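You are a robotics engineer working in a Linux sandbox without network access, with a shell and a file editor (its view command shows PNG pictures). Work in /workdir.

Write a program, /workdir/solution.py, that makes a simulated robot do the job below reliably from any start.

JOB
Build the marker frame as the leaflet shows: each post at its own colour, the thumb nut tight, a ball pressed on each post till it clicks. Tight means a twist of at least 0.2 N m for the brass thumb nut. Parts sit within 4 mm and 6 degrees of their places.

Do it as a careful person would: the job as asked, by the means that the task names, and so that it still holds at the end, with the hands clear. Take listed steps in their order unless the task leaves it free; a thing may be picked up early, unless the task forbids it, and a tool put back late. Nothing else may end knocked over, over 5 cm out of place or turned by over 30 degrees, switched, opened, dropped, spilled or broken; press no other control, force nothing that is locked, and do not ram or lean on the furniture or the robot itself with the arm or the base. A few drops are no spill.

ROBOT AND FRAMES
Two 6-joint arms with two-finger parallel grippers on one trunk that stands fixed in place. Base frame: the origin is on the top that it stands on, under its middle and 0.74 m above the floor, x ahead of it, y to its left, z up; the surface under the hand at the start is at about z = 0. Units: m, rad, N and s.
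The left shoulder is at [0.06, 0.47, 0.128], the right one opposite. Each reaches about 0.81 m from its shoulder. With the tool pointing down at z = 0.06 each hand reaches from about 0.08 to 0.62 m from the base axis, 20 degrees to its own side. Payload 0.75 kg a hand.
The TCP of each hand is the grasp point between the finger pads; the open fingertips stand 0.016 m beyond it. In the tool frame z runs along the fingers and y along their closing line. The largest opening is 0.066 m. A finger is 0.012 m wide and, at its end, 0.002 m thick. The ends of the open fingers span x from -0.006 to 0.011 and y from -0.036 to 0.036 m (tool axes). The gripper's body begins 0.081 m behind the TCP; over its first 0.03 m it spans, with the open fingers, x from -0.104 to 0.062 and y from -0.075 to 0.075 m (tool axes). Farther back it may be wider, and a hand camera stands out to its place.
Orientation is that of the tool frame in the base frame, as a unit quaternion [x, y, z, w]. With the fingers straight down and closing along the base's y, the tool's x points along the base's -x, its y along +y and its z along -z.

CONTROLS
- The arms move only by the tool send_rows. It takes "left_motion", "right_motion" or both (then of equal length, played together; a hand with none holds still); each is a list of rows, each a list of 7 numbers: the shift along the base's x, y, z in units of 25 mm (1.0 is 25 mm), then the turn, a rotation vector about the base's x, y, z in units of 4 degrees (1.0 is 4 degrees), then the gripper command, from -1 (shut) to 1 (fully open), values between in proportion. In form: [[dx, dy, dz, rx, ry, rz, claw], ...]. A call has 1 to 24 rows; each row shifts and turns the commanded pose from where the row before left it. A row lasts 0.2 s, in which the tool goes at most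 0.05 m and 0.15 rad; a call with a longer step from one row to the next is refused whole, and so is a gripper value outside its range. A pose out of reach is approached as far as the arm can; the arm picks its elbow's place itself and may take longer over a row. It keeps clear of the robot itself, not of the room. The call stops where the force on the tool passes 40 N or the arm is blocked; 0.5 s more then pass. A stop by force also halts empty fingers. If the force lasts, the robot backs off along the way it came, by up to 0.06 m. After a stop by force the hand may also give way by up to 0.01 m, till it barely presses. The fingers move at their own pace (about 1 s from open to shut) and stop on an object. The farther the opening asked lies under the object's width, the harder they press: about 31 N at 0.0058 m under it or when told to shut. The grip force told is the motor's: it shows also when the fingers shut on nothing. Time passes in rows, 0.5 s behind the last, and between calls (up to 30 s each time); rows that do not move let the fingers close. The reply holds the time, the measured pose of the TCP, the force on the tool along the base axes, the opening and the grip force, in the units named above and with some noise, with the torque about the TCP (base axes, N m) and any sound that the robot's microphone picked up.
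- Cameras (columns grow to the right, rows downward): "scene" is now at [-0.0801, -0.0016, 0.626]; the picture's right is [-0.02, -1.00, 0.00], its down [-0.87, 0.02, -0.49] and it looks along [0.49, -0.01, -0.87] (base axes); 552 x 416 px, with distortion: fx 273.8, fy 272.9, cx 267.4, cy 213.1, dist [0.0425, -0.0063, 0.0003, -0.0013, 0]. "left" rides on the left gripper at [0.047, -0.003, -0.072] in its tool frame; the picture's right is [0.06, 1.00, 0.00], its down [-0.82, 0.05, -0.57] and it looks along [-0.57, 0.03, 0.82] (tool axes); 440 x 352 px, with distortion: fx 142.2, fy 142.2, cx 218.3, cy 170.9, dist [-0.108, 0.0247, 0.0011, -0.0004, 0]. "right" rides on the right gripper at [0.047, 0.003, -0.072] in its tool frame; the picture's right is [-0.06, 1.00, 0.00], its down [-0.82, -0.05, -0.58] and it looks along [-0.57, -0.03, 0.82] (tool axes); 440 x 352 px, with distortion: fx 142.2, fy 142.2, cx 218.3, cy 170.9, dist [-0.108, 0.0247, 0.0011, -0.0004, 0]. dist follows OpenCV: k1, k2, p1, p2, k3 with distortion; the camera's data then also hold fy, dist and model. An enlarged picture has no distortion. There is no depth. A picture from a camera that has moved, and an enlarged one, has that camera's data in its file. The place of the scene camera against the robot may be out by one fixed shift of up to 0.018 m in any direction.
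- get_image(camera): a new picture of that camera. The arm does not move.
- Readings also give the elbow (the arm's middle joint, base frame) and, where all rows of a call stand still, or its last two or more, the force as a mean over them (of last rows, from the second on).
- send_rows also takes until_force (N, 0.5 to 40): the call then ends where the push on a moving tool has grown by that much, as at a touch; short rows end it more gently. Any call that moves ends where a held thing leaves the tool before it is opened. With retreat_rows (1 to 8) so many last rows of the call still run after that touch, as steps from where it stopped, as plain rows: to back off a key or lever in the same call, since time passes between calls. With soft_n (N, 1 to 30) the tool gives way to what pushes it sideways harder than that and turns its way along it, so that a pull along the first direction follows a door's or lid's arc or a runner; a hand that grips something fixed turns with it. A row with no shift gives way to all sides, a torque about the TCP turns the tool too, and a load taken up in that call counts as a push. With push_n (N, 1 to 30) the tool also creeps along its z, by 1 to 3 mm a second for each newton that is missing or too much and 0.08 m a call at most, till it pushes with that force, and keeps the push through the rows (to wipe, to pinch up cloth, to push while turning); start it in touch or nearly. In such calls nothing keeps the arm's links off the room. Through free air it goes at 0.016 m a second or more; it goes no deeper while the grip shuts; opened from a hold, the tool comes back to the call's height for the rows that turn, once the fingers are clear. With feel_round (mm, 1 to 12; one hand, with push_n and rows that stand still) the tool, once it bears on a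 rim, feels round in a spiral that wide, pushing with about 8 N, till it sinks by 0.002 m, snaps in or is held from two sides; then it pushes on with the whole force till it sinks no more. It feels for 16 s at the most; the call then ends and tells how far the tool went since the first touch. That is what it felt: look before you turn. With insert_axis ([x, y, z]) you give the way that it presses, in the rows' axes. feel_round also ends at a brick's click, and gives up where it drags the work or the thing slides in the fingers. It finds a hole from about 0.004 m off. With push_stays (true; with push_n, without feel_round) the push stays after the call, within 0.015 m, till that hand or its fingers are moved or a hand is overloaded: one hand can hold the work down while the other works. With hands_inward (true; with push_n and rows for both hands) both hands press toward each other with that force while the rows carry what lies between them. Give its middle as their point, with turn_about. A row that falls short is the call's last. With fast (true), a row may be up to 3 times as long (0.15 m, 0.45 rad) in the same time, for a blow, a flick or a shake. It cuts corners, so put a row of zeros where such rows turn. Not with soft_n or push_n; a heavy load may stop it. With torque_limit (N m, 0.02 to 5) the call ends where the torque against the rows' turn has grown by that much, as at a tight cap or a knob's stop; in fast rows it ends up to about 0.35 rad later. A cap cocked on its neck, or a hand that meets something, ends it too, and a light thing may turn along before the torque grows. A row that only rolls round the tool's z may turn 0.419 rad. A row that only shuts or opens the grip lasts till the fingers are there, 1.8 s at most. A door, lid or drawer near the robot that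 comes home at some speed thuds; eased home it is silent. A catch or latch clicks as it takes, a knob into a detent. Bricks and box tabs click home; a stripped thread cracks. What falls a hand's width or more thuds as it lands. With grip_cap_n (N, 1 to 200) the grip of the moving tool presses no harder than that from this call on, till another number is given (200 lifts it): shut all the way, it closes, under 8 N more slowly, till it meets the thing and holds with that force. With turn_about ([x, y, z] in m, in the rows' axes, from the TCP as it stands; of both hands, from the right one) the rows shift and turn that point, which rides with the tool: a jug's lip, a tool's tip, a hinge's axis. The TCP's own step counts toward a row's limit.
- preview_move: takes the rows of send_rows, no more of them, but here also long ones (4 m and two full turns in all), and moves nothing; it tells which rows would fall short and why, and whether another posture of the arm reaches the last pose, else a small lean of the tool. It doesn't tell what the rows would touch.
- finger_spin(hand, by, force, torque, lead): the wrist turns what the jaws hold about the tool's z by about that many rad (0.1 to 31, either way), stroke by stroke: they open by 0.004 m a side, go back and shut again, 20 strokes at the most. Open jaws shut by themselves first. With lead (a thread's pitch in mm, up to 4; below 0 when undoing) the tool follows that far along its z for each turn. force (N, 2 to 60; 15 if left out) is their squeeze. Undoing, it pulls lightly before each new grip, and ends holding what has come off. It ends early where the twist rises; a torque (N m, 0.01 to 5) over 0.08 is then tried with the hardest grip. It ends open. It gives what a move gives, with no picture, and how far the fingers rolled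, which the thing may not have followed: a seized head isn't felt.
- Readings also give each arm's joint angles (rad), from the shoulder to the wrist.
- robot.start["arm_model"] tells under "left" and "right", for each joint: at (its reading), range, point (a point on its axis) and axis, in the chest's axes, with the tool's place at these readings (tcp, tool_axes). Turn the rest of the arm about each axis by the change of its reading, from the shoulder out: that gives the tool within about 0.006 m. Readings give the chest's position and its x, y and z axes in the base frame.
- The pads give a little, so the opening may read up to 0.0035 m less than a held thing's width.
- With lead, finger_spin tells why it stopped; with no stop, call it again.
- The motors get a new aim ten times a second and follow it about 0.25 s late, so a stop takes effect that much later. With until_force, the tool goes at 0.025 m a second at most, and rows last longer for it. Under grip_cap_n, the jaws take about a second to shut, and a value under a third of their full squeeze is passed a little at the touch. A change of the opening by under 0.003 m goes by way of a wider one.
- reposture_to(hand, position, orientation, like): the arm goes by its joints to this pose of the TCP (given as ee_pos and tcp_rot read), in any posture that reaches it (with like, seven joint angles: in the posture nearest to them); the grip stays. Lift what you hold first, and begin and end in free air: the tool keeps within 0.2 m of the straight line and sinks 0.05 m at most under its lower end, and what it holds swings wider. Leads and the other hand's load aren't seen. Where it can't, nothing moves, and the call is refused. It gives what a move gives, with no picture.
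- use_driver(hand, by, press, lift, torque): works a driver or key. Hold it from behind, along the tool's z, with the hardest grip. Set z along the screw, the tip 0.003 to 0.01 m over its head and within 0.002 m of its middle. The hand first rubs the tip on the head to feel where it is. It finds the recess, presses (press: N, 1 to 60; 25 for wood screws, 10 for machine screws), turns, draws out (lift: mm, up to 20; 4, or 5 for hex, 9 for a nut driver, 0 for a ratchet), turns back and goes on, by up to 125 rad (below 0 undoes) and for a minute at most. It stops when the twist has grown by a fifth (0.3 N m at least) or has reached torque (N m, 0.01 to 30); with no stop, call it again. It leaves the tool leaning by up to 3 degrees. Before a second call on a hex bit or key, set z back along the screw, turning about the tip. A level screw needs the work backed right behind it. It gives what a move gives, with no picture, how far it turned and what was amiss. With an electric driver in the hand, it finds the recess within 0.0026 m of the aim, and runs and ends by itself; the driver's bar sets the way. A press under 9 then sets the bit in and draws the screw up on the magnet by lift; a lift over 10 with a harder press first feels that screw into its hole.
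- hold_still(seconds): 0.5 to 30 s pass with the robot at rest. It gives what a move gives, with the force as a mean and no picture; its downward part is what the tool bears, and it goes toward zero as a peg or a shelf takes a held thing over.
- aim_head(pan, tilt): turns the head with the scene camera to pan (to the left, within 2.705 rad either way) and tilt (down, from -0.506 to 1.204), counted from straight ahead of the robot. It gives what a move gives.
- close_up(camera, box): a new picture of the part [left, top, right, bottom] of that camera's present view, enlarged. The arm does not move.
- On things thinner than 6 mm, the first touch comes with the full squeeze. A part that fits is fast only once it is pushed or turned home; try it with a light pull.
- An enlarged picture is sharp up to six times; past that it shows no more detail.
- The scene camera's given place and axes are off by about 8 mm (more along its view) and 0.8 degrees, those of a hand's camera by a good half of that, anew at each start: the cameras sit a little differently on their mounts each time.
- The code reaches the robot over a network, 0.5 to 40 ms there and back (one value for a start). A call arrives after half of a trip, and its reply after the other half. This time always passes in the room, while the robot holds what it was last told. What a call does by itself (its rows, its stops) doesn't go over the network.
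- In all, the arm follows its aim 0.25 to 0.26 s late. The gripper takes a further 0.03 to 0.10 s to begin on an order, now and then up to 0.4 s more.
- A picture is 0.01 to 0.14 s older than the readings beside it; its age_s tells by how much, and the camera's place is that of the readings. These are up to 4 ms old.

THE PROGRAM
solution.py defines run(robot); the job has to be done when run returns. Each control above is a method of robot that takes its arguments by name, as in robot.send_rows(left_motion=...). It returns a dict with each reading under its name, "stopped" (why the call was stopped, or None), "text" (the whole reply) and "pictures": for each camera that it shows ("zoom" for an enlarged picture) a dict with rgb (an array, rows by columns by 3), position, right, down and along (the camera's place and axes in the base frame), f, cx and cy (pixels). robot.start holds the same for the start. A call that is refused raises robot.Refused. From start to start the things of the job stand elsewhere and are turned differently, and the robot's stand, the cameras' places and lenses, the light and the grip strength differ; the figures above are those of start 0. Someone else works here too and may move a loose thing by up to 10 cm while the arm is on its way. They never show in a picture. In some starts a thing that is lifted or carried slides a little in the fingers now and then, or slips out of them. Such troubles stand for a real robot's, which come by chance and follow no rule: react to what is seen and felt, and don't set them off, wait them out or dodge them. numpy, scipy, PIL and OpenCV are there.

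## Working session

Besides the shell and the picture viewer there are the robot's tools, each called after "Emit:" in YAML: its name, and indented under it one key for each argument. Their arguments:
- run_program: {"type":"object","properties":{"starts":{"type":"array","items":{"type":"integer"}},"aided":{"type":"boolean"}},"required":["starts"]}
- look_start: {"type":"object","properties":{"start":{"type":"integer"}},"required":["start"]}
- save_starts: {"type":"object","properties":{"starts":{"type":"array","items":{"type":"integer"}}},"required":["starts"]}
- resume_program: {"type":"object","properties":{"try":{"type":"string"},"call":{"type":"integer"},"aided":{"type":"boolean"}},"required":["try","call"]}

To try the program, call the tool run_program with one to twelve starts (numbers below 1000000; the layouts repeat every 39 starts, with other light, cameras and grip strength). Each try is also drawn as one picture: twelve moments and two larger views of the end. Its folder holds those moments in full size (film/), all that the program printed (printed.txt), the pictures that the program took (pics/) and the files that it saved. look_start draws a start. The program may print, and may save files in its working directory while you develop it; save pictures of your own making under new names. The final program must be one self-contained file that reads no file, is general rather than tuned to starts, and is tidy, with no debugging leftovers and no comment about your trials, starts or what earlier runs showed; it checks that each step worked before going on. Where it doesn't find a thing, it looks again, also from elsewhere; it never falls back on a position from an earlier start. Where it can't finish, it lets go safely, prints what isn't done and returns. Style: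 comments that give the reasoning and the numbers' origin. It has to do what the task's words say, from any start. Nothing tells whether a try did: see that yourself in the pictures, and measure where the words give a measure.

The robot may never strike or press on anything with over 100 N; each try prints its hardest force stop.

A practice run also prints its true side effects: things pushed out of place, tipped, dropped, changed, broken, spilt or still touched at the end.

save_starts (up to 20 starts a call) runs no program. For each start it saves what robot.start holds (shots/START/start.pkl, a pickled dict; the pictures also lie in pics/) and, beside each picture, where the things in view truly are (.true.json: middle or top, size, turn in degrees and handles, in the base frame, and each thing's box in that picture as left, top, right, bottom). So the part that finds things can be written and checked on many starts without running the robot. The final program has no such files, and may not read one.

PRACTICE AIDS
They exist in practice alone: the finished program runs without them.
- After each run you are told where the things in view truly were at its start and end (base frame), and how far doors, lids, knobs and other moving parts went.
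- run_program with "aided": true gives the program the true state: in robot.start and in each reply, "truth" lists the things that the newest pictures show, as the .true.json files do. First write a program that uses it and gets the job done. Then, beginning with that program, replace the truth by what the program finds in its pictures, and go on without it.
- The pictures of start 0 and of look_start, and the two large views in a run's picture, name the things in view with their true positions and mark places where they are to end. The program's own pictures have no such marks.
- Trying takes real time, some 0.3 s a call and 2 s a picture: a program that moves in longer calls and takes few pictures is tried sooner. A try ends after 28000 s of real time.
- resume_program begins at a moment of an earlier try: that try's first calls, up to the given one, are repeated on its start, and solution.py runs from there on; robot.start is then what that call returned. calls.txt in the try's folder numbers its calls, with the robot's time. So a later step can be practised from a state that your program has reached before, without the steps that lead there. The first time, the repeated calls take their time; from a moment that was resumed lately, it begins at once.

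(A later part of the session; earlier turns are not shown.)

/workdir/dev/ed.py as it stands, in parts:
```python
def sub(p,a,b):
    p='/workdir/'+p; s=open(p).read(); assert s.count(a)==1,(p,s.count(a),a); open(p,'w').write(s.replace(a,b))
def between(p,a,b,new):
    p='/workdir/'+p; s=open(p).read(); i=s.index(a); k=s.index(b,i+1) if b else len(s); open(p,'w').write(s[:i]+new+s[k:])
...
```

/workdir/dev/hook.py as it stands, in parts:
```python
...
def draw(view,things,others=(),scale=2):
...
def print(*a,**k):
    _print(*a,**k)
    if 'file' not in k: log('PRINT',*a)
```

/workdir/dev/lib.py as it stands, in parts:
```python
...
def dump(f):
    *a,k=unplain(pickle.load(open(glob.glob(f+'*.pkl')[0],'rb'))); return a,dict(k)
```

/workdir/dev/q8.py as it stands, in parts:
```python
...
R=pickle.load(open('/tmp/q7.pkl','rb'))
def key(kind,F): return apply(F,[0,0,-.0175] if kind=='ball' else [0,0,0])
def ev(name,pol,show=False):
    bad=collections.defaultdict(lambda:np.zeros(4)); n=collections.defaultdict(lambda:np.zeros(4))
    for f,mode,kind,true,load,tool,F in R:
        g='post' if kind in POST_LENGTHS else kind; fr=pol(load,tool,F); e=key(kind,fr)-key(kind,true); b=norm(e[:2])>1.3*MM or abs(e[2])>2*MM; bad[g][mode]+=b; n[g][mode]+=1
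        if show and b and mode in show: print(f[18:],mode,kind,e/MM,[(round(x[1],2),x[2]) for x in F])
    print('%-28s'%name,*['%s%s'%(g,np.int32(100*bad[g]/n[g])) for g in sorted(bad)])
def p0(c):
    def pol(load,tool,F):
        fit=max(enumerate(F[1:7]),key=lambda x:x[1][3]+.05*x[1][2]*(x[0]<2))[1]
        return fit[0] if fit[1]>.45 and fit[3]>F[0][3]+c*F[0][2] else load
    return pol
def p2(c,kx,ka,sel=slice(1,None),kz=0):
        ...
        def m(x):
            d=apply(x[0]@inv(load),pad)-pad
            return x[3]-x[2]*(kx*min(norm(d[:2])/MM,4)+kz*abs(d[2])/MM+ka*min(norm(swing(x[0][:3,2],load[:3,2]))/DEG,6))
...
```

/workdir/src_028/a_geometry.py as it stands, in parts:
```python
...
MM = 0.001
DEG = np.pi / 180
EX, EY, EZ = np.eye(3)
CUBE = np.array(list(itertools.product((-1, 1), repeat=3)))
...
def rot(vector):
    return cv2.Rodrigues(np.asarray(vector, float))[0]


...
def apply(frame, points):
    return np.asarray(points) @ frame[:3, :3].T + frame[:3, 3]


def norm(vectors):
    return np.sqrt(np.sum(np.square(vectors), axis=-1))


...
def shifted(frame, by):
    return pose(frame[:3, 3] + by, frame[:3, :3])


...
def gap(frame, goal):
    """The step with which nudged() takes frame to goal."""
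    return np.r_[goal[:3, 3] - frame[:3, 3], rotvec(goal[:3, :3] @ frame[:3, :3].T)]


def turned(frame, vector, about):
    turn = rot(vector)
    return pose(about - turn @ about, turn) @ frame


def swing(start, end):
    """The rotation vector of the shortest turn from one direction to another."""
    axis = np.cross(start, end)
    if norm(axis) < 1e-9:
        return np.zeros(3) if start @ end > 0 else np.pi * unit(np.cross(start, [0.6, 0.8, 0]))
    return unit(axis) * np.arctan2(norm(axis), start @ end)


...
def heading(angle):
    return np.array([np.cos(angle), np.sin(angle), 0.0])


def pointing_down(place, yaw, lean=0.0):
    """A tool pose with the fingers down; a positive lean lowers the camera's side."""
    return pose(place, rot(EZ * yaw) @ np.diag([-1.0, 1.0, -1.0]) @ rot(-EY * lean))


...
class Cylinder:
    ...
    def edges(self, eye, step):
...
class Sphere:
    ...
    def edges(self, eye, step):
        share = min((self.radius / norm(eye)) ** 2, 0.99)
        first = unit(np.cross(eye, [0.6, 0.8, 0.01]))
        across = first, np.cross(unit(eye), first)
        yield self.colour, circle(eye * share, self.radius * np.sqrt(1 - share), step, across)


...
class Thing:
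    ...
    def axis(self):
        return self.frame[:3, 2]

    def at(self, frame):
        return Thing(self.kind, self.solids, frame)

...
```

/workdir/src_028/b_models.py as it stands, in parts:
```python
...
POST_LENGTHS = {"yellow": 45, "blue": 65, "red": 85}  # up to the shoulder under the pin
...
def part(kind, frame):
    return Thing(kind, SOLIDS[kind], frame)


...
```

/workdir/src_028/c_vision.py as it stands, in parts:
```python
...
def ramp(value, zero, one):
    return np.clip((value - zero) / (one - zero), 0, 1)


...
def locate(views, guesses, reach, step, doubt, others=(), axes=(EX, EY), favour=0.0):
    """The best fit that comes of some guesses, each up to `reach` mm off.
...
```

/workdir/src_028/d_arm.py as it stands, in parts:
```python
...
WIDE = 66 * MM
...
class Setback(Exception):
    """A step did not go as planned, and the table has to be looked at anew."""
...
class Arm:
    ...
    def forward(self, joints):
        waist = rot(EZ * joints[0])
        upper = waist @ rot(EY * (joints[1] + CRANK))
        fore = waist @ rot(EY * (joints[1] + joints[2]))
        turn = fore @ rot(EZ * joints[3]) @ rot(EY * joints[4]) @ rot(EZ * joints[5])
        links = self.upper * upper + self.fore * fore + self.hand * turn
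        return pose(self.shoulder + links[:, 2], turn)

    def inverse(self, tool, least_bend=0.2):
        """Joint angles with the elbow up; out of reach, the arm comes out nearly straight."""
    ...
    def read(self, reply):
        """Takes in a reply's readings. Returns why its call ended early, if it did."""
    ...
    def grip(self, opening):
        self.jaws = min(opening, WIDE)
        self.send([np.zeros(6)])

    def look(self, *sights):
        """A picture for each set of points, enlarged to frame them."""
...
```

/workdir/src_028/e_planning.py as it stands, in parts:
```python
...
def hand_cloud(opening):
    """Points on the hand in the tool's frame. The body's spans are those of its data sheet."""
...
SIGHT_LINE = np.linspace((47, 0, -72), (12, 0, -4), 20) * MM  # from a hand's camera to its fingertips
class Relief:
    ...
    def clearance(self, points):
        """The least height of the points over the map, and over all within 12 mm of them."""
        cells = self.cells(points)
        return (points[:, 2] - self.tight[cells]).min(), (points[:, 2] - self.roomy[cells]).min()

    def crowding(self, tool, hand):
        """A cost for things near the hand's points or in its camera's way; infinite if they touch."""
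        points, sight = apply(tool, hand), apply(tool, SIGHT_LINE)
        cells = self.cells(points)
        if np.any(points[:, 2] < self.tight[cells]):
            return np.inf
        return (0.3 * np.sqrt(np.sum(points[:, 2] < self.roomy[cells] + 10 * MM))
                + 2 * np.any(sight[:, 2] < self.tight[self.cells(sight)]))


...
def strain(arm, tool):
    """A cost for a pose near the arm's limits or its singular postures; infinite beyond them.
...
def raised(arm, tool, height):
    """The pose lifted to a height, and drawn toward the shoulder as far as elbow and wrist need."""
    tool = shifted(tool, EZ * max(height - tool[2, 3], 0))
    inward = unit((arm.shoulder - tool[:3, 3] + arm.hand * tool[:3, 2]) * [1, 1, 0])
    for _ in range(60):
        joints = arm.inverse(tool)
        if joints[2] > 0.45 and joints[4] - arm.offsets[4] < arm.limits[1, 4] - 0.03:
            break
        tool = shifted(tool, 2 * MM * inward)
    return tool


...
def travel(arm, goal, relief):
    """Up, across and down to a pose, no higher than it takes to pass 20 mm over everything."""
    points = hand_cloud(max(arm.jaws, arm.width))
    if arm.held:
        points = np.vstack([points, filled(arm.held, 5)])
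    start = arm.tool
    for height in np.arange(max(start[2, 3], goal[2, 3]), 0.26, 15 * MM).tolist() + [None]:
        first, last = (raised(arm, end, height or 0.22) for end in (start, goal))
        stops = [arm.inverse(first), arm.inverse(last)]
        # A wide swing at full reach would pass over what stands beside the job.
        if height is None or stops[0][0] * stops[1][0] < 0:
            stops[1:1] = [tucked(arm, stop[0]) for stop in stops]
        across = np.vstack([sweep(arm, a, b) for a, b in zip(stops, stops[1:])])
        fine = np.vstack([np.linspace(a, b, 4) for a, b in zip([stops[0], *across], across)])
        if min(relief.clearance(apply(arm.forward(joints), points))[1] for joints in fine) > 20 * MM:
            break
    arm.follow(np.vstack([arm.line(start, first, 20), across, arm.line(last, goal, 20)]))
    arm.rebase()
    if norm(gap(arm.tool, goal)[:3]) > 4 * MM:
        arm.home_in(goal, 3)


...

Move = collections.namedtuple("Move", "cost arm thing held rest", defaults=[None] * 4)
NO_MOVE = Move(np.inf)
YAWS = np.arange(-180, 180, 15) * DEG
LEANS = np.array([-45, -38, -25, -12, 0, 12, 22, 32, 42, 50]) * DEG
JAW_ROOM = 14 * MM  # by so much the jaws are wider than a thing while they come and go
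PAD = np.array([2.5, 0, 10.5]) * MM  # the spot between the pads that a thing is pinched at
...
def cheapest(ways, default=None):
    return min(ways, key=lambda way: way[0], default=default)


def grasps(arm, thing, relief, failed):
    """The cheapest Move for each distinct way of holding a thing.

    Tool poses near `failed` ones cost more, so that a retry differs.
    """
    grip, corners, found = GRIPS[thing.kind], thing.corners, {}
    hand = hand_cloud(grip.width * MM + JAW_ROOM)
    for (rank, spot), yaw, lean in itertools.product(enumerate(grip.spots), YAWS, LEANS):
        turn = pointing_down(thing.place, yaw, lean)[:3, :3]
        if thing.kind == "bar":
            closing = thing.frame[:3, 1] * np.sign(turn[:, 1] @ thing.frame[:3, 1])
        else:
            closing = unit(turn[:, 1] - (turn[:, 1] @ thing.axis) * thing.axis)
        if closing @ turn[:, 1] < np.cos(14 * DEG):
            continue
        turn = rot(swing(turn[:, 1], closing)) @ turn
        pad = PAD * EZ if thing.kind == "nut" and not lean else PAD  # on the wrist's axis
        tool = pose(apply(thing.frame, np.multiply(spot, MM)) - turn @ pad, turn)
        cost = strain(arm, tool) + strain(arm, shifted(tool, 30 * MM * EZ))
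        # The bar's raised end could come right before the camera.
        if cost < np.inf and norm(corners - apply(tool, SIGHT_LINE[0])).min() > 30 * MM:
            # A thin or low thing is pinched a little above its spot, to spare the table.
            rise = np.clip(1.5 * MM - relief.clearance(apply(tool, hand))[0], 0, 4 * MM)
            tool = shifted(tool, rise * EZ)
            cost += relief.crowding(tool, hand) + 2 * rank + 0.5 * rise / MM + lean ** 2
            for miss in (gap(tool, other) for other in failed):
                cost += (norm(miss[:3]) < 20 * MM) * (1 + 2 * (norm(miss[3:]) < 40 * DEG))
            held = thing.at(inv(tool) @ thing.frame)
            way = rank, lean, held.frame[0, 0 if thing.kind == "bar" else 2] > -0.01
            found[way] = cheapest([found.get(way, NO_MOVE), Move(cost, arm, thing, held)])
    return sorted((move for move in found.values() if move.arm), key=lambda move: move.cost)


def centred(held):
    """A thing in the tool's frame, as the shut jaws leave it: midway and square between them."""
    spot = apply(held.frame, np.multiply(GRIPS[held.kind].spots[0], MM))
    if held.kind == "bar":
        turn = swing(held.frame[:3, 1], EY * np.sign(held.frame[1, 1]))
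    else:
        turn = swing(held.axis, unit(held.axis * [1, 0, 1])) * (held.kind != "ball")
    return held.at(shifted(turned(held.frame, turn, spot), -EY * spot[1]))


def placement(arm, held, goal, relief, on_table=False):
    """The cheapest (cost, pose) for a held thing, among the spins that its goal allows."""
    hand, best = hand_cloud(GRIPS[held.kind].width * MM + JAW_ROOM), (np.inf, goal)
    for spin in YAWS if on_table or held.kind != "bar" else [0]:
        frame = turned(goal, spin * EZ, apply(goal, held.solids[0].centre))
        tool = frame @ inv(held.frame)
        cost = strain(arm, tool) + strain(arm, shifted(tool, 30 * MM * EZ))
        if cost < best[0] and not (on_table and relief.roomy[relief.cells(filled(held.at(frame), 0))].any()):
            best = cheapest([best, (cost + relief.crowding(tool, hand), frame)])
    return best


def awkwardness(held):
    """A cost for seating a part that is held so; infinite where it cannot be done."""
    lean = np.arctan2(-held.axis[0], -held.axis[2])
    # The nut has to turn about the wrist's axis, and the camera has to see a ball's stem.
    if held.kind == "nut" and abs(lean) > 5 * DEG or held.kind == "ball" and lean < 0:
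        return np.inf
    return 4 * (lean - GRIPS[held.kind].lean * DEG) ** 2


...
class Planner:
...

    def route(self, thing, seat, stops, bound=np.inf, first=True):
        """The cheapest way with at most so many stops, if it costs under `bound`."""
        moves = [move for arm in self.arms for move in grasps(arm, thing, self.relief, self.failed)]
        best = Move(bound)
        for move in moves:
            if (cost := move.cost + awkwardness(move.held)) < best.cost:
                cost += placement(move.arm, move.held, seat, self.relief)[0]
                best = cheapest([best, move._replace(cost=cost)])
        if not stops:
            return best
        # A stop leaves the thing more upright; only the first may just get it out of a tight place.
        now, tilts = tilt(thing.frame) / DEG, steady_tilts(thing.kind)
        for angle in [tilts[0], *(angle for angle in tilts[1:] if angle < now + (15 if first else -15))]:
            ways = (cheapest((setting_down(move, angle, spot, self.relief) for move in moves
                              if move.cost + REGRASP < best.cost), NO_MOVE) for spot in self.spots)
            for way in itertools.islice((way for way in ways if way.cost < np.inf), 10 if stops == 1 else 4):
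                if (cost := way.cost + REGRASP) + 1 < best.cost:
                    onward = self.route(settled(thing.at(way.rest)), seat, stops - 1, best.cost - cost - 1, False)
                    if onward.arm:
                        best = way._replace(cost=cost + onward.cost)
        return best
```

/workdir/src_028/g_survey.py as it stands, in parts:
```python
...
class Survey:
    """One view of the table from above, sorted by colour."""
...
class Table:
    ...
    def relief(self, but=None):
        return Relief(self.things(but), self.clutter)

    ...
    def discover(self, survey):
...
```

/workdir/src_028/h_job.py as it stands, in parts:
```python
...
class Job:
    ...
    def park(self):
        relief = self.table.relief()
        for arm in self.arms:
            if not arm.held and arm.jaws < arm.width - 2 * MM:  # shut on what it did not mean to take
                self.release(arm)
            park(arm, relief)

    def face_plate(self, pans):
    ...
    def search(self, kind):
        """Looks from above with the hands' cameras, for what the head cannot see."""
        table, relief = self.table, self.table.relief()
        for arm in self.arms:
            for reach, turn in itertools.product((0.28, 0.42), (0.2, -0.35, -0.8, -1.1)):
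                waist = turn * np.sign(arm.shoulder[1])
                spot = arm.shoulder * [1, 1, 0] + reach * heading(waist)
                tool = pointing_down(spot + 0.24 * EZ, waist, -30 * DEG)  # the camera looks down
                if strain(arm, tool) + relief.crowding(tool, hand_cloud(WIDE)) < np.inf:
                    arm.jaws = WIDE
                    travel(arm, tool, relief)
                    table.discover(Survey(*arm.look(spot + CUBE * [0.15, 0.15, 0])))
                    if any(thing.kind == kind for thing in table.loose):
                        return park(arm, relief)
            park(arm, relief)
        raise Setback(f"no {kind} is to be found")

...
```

```bash
cd /workdir/dev && cat > q9.py <<'E'
from q8 import *
A=R[:]
fs=list(dict.fromkeys(r[0] for r in A))
for name,sel in (('high',fs[0::2]),):
    R[:]=[r for r in A if r[0] in sel]
    for c in (.05,.1,.2):
      for kx,ka in ((0,0),(.05,0)):
        ev('z only %s'%((c,kx,ka),),p2(c,kx,ka,[1,7,8,9,10,11]))
        ev('all %s'%((c,kx,ka),),p2(c,kx,ka))
    ev('P0',p0(.2))
# after-lift checks
import multiprocessing as mp
def one(f):
    (views,guesses,reach,step,doubt,others),k=dump(f); a=locate(views,guesses,reach,step,doubt,others,**k); b=locate(views,guesses,7.5,1,doubt,others,axes=[EZ],favour=.05)
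    e=key(a.thing.kind,a.thing.frame)-key(a.thing.kind,b.thing.frame)
    return f[18:],a.thing.kind,e/MM,a.support,a.count,b.support,b.count
C=[]
for f in sorted(glob.glob('/workdir/runs/028_*/log.txt')):
    L=open(f).readlines(); C+=[f[:-7]+a.split()[-1] for a,b in zip(L,L[1:]) if 'held w' in b]
with mp.Pool(2) as p:
    for r in p.map(one,C):
        if norm(r[2])>1: print(*r[:3],np.array(r[3:]))
print(len(C))
E
python3 q9.py | cut -c1-230
```

```text
z only (0.05, 0, 0)          ball[ 5  5 11 10] bar[ 0  0  0 10] level[0 0 0 0] nut[0 0 0 0] post[1 1 1 8]
all (0.05, 0, 0)             ball[ 5  6 11 10] bar[ 0  0  0 10] level[0 0 0 0] nut[0 0 0 0] post[1 5 5 8]
z only (0.05, 0.05, 0)       ball[ 3  1 11  8] bar[ 0  0  0 20] level[0 0 0 0] nut[0 0 0 0] post[ 0  0  1 13]
all (0.05, 0.05, 0)          ball[ 5  3 13  6] bar[ 0  0  0 20] level[0 0 0 0] nut[0 0 0 0] post[ 0  0  3 10]
z only (0.1, 0, 0)           ball[ 3  5 11 11] bar[ 0  0  0 10] level[0 0 0 0] nut[0 0 0 0] post[0 1 1 8]
all (0.1, 0, 0)              ball[ 3  6 11 11] bar[ 0  0  0 10] level[0 0 0 0] nut[0 0 0 0] post[0 5 5 8]
z only (0.1, 0.05, 0)        ball[ 3  1 11 10] bar[ 0  0  0 20] level[0 0 0 0] nut[0 0 0 0] post[ 0  0  1 15]
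all (0.1, 0.05, 0)           ball[ 5  3 13  8] bar[ 0  0  0 20] level[0 0 0 0] nut[0 0 0 0] post[ 0  0  3 12]
z only (0.2, 0, 0)           ball[ 3  5 18 11] bar[ 0  0  0 10] level[0 0 0 0] nut[0 0 0 0] post[ 0  1  1 12]
all (0.2, 0, 0)              ball[ 3  6 18 11] bar[ 0  0  0 10] level[0 0 0 0] nut[0 0 0 0] post[ 0  5  5 10]
z only (0.2, 0.05, 0)        ball[ 3  1 18 10] bar[ 0  0  0 20] level[0 0 0 0] nut[0 0 0 0] post[ 0  0  1 18]
all (0.2, 0.05, 0)           ball[ 5  3 20  8] bar[ 0  0  0 20] level[0 0 0 0] nut[0 0 0 0] post[ 0  0  3 13]
P0                           ball[ 1  3 22  8] bar[ 0  0 10 10] level[0 0 0 0] nut[0 0 0 0] post[ 0 12 18 15]
start79/o025 red [ 0.3  -0.31 -0.98] [ 0.81 79.    0.8  79.  ]
start86/o189 ball [-0.92  0.32 -1.04] [ 0.86 89.    0.85 92.  ]
start88/o053 yellow [ 0.09 -0.28 -1.09] [ 0.9  80.    0.82 75.  ]
start88/o157 red [-0.81  0.66  0.03] [ 0.82 81.    0.81 79.  ]
start97/o172 yellow [0.59 0.01 0.98] [ 0.87 96.    0.86 92.  ]
154
```

```bash
cd /workdir/dev && cat > q9.py <<'E'
from q8 import *
fs=list(dict.fromkeys(r[0] for r in R)); ims=[]
for f,mode,kind,true,load,tool,F in R:
    if f in fs[::2] and kind=='ball' and mode in(0,2):
        fr=p2(.1,0,0,[1,7,8,9,10,11])(load,tool,F); e=key(kind,fr)-key(kind,true)
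        if norm(e[:2])>1.3*MM or abs(e[2])>2*MM:
            (views,g,_,_,_,others),k=dump(f)
            print(f[18:],mode,e/MM,gap(true,fr)/U,gap(true,load)[3:]/DEG,['%.2f %d'%x[1:3] for x in [F[0],F[1],*F[7:]]]); ims.append(np.hstack([draw(views[0],[part(kind,x)],others,1)[40:300,110:330] for x in (true,fr)]))
ims+=[ims[0]*0]*(-len(ims)%3)
cv2.imwrite('/tmp/m.png',np.vstack([np.hstack(ims[i:i+3]) for i in range(0,len(ims),3)]))
E
python3 q9.py | cut -c1-260
```

```text
start79/o068 2 [-0.49 -1.75  0.  ] [ 0.02  0.06 -0.11 -5.96  1.67  0.02] [-5.96  1.67  0.02] ['0.77 66', '0.81 69', '0.81 69', '0.81 62', '0.81 63', '0.82 64', '0.81 65']
start79/o076 0 [-0.41  1.58 -0.63] [-0.05  1.15 -0.64  1.41  1.16 -0.  ] [0. 0. 0.] ['0.69 54', '0.96 76', '0.96 76', '0.94 68', '0.94 68', '0.94 68', '0.94 68']
start79/o076 2 [0.08 4.17 0.29] [ 0.    0.14 -0.17 13.3  -0.24 -0.14] [13.3  -0.24 -0.14] ['0.89 66', '0.94 68', '0.94 68', '0.96 69', '0.94 68', '0.94 68', '0.94 68']
start79/o197 2 [0.59 2.02 0.23] [ 0.    0.    0.11  6.63 -1.93 -0.08] [ 6.63 -1.93 -0.08] ['0.88 58', '0.86 59', '0.86 59', '0.97 59', '0.97 59', '0.97 59', '0.95 58']
start83/o179 2 [3.95 9.43 3.2 ] [ -0.01   0.02  -0.09  32.79 -14.13   0.96] [ 9.84 -4.24  0.29] ['0.82 66', '0.82 66', '0.82 66', '0.88 67', '0.89 68', '0.89 67', '0.91 68']
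start86/o082 0 [ 2.73 10.69  4.4 ] [ -0.09  -0.22   0.37  38.71 -10.07   0.13] [0. 0. 0.] ['0.69 46', '0.76 53', '0.76 53', '0.80 55', '0.80 55', '0.77 53', '0.75 52']
start86/o082 2 [ 2.96 11.58  5.24] [ -0.09  -0.23   0.38  42.64 -11.09   0.14] [ 8.77 -2.28  0.03] ['0.69 47', '0.71 52', '0.71 52', '0.75 52', '0.80 55', '0.80 55', '0.80 55']
start88/o074 2 [0.98 1.85 0.11] [-0.11 -0.21 -0.06  6.76 -3.57  0.08] [ 6.76 -3.57  0.08] ['0.83 70', '0.83 70', '0.83 70', '0.82 67', '0.83 68', '0.84 69', '0.85 69']
start89/o074 2 [4.72 7.74 2.79] [ -0.06  -0.14   0.23  27.1  -16.47   0.07] [-7.08  4.3  -0.02] ['0.83 57', '0.84 59', '0.84 59', '0.89 57', '0.91 59', '0.88 57', '0.86 56']
```

View /tmp/m.png

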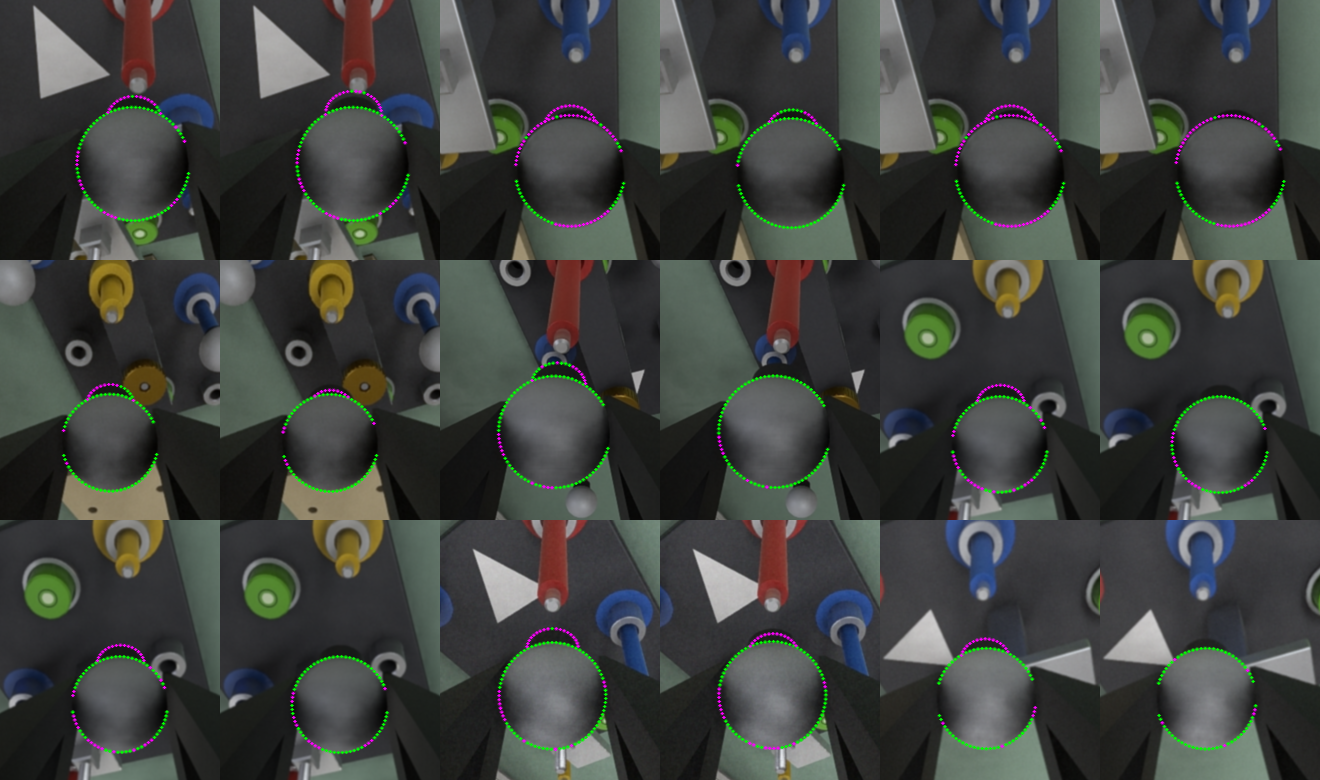

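```bash
cd /workdir/dev && cat ed.py && python3 - <<'EOF'
from ed import *
sub(E,'''    def crowding(self, tool, hand):
        """A cost for things near the hand's points or in its camera's way; infinite if they touch."""
        points, sight = apply(tool, hand), apply(tool, SIGHT_LINE)
        cells = self.cells(points)
        if np.any(points[:, 2] < self.tight[cells]):
            return np.inf
        return (0.3 * np.sqrt(np.sum(points[:, 2] < self.roomy[cells] + 10 * MM))
                + 2 * np.any(sight[:, 2] < self.tight[self.cells(sight)]))
''','''    def crowding(self, arm, tool, hand):
        """A cost for things near the hand's points or in its camera's way; infinite if they touch."""
        points, sight = apply(tool, hand), apply(tool, SIGHT_LINE)
        cells = self.cells(points)
        if np.any(points[:, 2] < self.tight[cells]) or (room := leeway(arm, tool, hand)) < -10 * MM:
            return np.inf
        return (0.3 * np.sqrt(np.sum(points[:, 2] < self.roomy[cells] + 10 * MM))
                + 2 * np.any(sight[:, 2] < self.tight[self.cells(sight)])
                + 40 * ramp(room / MM, 10, -10) ** 2)


def leeway(arm, tool, hand):
    """How far the hand's points keep from the zone around its base that the arm will not enter.

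    Previews show that zone as 116 mm in radius, give or take 8, and 83 mm
    high. The arm goes by its joints as they are read.
    """
    points = apply(arm.forward(arm.inverse(tool) - arm.offsets), hand)
    return np.maximum(norm((points - arm.shoulder)[:, :2]) - 116 * MM, points[:, 2] - 83 * MM).min()
''')
sub(E,'if joints[2] > 0.45 and','if joints[2] > 0.55 and')
sub(E,'''        if min(relief.clearance(apply(arm.forward(joints), points))[1] for joints in fine) > 20 * MM:
            break
''','''        if all(min(relief.clearance(apply(tool, points))[1], leeway(arm, tool, points)) > 20 * MM
               for tool in map(arm.forward, fine)):
            break
''')
sub(E,'''JAW_ROOM = 14''','''# The hand's yaw, lean and sideways slant for a grasp: the usual ones, and those for a tight corner.
USUAL = list(itertools.product(YAWS, LEANS, [0]))
CRAMPED = list(itertools.product([*YAWS, *YAWS + 7.5 * DEG], LEANS, np.arange(-16, 17, 8) * DEG))
JAW_ROOM = 14''')
sub(E,'def grasps(arm, thing, relief, failed):','def grasps(arm, thing, relief, failed, angles):')
sub(E,'''    for (rank, spot), yaw, lean in itertools.product(enumerate(grip.spots), YAWS, LEANS):
''','''    for (rank, spot), (yaw, lean, slant) in itertools.product(enumerate(grip.spots), angles):
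''')
sub(E,'''        if closing @ turn[:, 1] < np.cos(14 * DEG):
            continue
        turn = rot(swing(turn[:, 1], closing)) @ turn
''','''        if closing @ turn[:, 1] < np.cos(14 * DEG) or slant and thing.kind in POST_LENGTHS:
            continue
        turn = rot(swing(turn[:, 1], closing)) @ turn @ rot(EX * slant)
''')
sub(E,'''            cost += relief.crowding(tool, hand) + 2 * rank + 0.5 * rise / MM + lean ** 2
''','''            cost += relief.crowding(arm, tool, hand) + 2 * rank + 0.5 * rise / MM
            cost += lean ** 2 + 12 * abs(slant)
''')
sub(E,'''way = rank, lean, held''','''way = rank, lean, slant == 0, held''')
sub(E,'''    """A thing in the tool's frame, as the shut jaws leave it: midway and square between them."""''',
'''    """A thing in the tool's frame, as the shut jaws leave it: midway between them, and
    square to them unless they have pinched it at a slant, by its edges."""''')
sub(E,'''(held.kind != "ball")
    return held.at(shifted(turned(held.frame, turn, spot), -EY * spot[1]))''','''(held.kind != "ball")
    return held.at(shifted(turned(held.frame, turn * (norm(turn) < 6 * DEG), spot), -EY * spot[1]))''')
sub(E,'(cost + relief.crowding(tool, hand), frame)','(cost + relief.crowding(arm, tool, hand), frame)')
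sub(E,'''    # The nut has to turn about the wrist's axis, and the camera has to see a ball's stem.
    if held.kind == "nut" and abs(lean) > 5 * DEG or held.kind == "ball" and lean < 0:
        return np.inf
''','''    slanted = abs(held.axis[1]) > np.sin(6 * DEG)
    # The nut has to turn about the wrist's axis, and the camera has to see a ball's stem.
    if {"nut": slanted or abs(lean) > 5 * DEG, "ball": lean < 0}.get(held.kind, slanted):
        return np.inf
''')
sub(E,'''    def route(self, thing, seat, stops, bound=np.inf, first=True):
        """The cheapest way with at most so many stops, if it costs under `bound`."""
        moves = [move for arm in self.arms for move in grasps(arm, thing, self.relief, self.failed)]
        best = Move(bound)
''','''    @functools.lru_cache(maxsize=256)
    def moves(self, thing, thorough):
        """The ways to take a thing up; if `thorough`, odd ones too where no usual one is good."""
        arms = [arm for arm in self.arms if norm(thing.footing - arm.shoulder) < 0.81]
        for angles in (USUAL, CRAMPED)[:1 + thorough]:
            moves = [move for arm in arms for move in grasps(arm, thing, self.relief, self.failed, angles)]
            if cheapest(moves, NO_MOVE).cost < 8:
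                break
        return moves

    def route(self, thing, seat, stops, bound=np.inf, first=True):
        """The cheapest way with at most so many stops, if it costs under `bound`."""
        moves, best = self.moves(thing, first), Move(bound)
''')
between(H,'''        table, relief = self.table, self.table.relief()
        for arm in self.arms:
            for reach, turn''','''            park(arm, relief)
        raise Setback(f"no {kind}''','''        table, relief = self.table, self.table.relief()
        for arm in self.arms:
            arm.jaws = WIDE
            for turn, reach in itertools.product((0.2, -0.3, -0.8, -1.3), (0.2, 0.36, 0.52)):
                spot = arm.shoulder * [1, 1, 0] + reach * heading(turn * np.sign(arm.shoulder[1]))
                cost, tool = overhead(arm, spot, relief)
                if cost < np.inf:
                    travel(arm, tool, relief)
                    table.discover(Survey(*arm.look(spot + CUBE * [0.15, 0.15, 0])))
                    if any(thing.kind == kind for thing in table.loose):
                        return park(arm, relief)
''')
sub(E,'''Move = collections''','''def overhead(arm, spot, relief):
    """The cheapest (cost, pose) 0.22 m up from which the hand's camera looks down on a spot."""
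    ways = []
    for yaw, lean, _ in USUAL:
        tool = pointing_down(spot, yaw, lean)
        sight = (tool @ arm.mount)[:3, 2]
        tool = shifted(tool, 0.22 * sight / sight[2])
        ways.append((strain(arm, tool) + relief.crowding(arm, tool, hand_cloud(WIDE))
                     + 8 * norm(sight[:2]) ** 2, tool))
    return cheapest(ways)


Move = collections''')
EOF
sed -n '/def search/,/def plan/p' ../src/h_job.py
```

```text
def sub(p,a,b):
    p='/workdir/'+p; s=open(p).read(); assert s.count(a)==1,(p,s.count(a),a); open(p,'w').write(s.replace(a,b))
def between(p,a,b,new):
    p='/workdir/'+p; s=open(p).read(); i=s.index(a); k=s.index(b,i+1) if b else len(s); open(p,'w').write(s[:i]+new+s[k:])
A,B,C,D,E,F,G,H,Z=['src/'+n+'.py' for n in 'a_geometry b_models c_vision d_arm e_planning f_calibration g_survey h_job z_main'.split()]
    def search(self, kind):
        """Looks from above with the hands' cameras, for what the head cannot see."""
        table, relief = self.table, self.table.relief()
        for arm in self.arms:
            arm.jaws = WIDE
            for turn, reach in itertools.product((0.2, -0.3, -0.8, -1.3), (0.2, 0.36, 0.52)):
                spot = arm.shoulder * [1, 1, 0] + reach * heading(turn * np.sign(arm.shoulder[1]))
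                cost, tool = overhead(arm, spot, relief)
                if cost < np.inf:
                    travel(arm, tool, relief)
                    table.discover(Survey(*arm.look(spot + CUBE * [0.15, 0.15, 0])))
                    if any(thing.kind == kind for thing in table.loose):
                        return park(arm, relief)
            park(arm, relief)
        raise Setback(f"no {kind} is to be found")

    # Handling a part.

    def plan(self, step):
```

```bash
cd /workdir; ls; wc -l src/*
```

```text
dev
pics
runs
shots
solution.py
src
src_014
src_024
src_028
start0
view
  292 src/a_geometry.py
  104 src/b_models.py
  252 src/c_vision.py
  178 src/d_arm.py
  341 src/e_planning.py
   61 src/f_calibration.py
  269 src/g_survey.py
  439 src/h_job.py
    6 src/z_main.py
 1942 total
```

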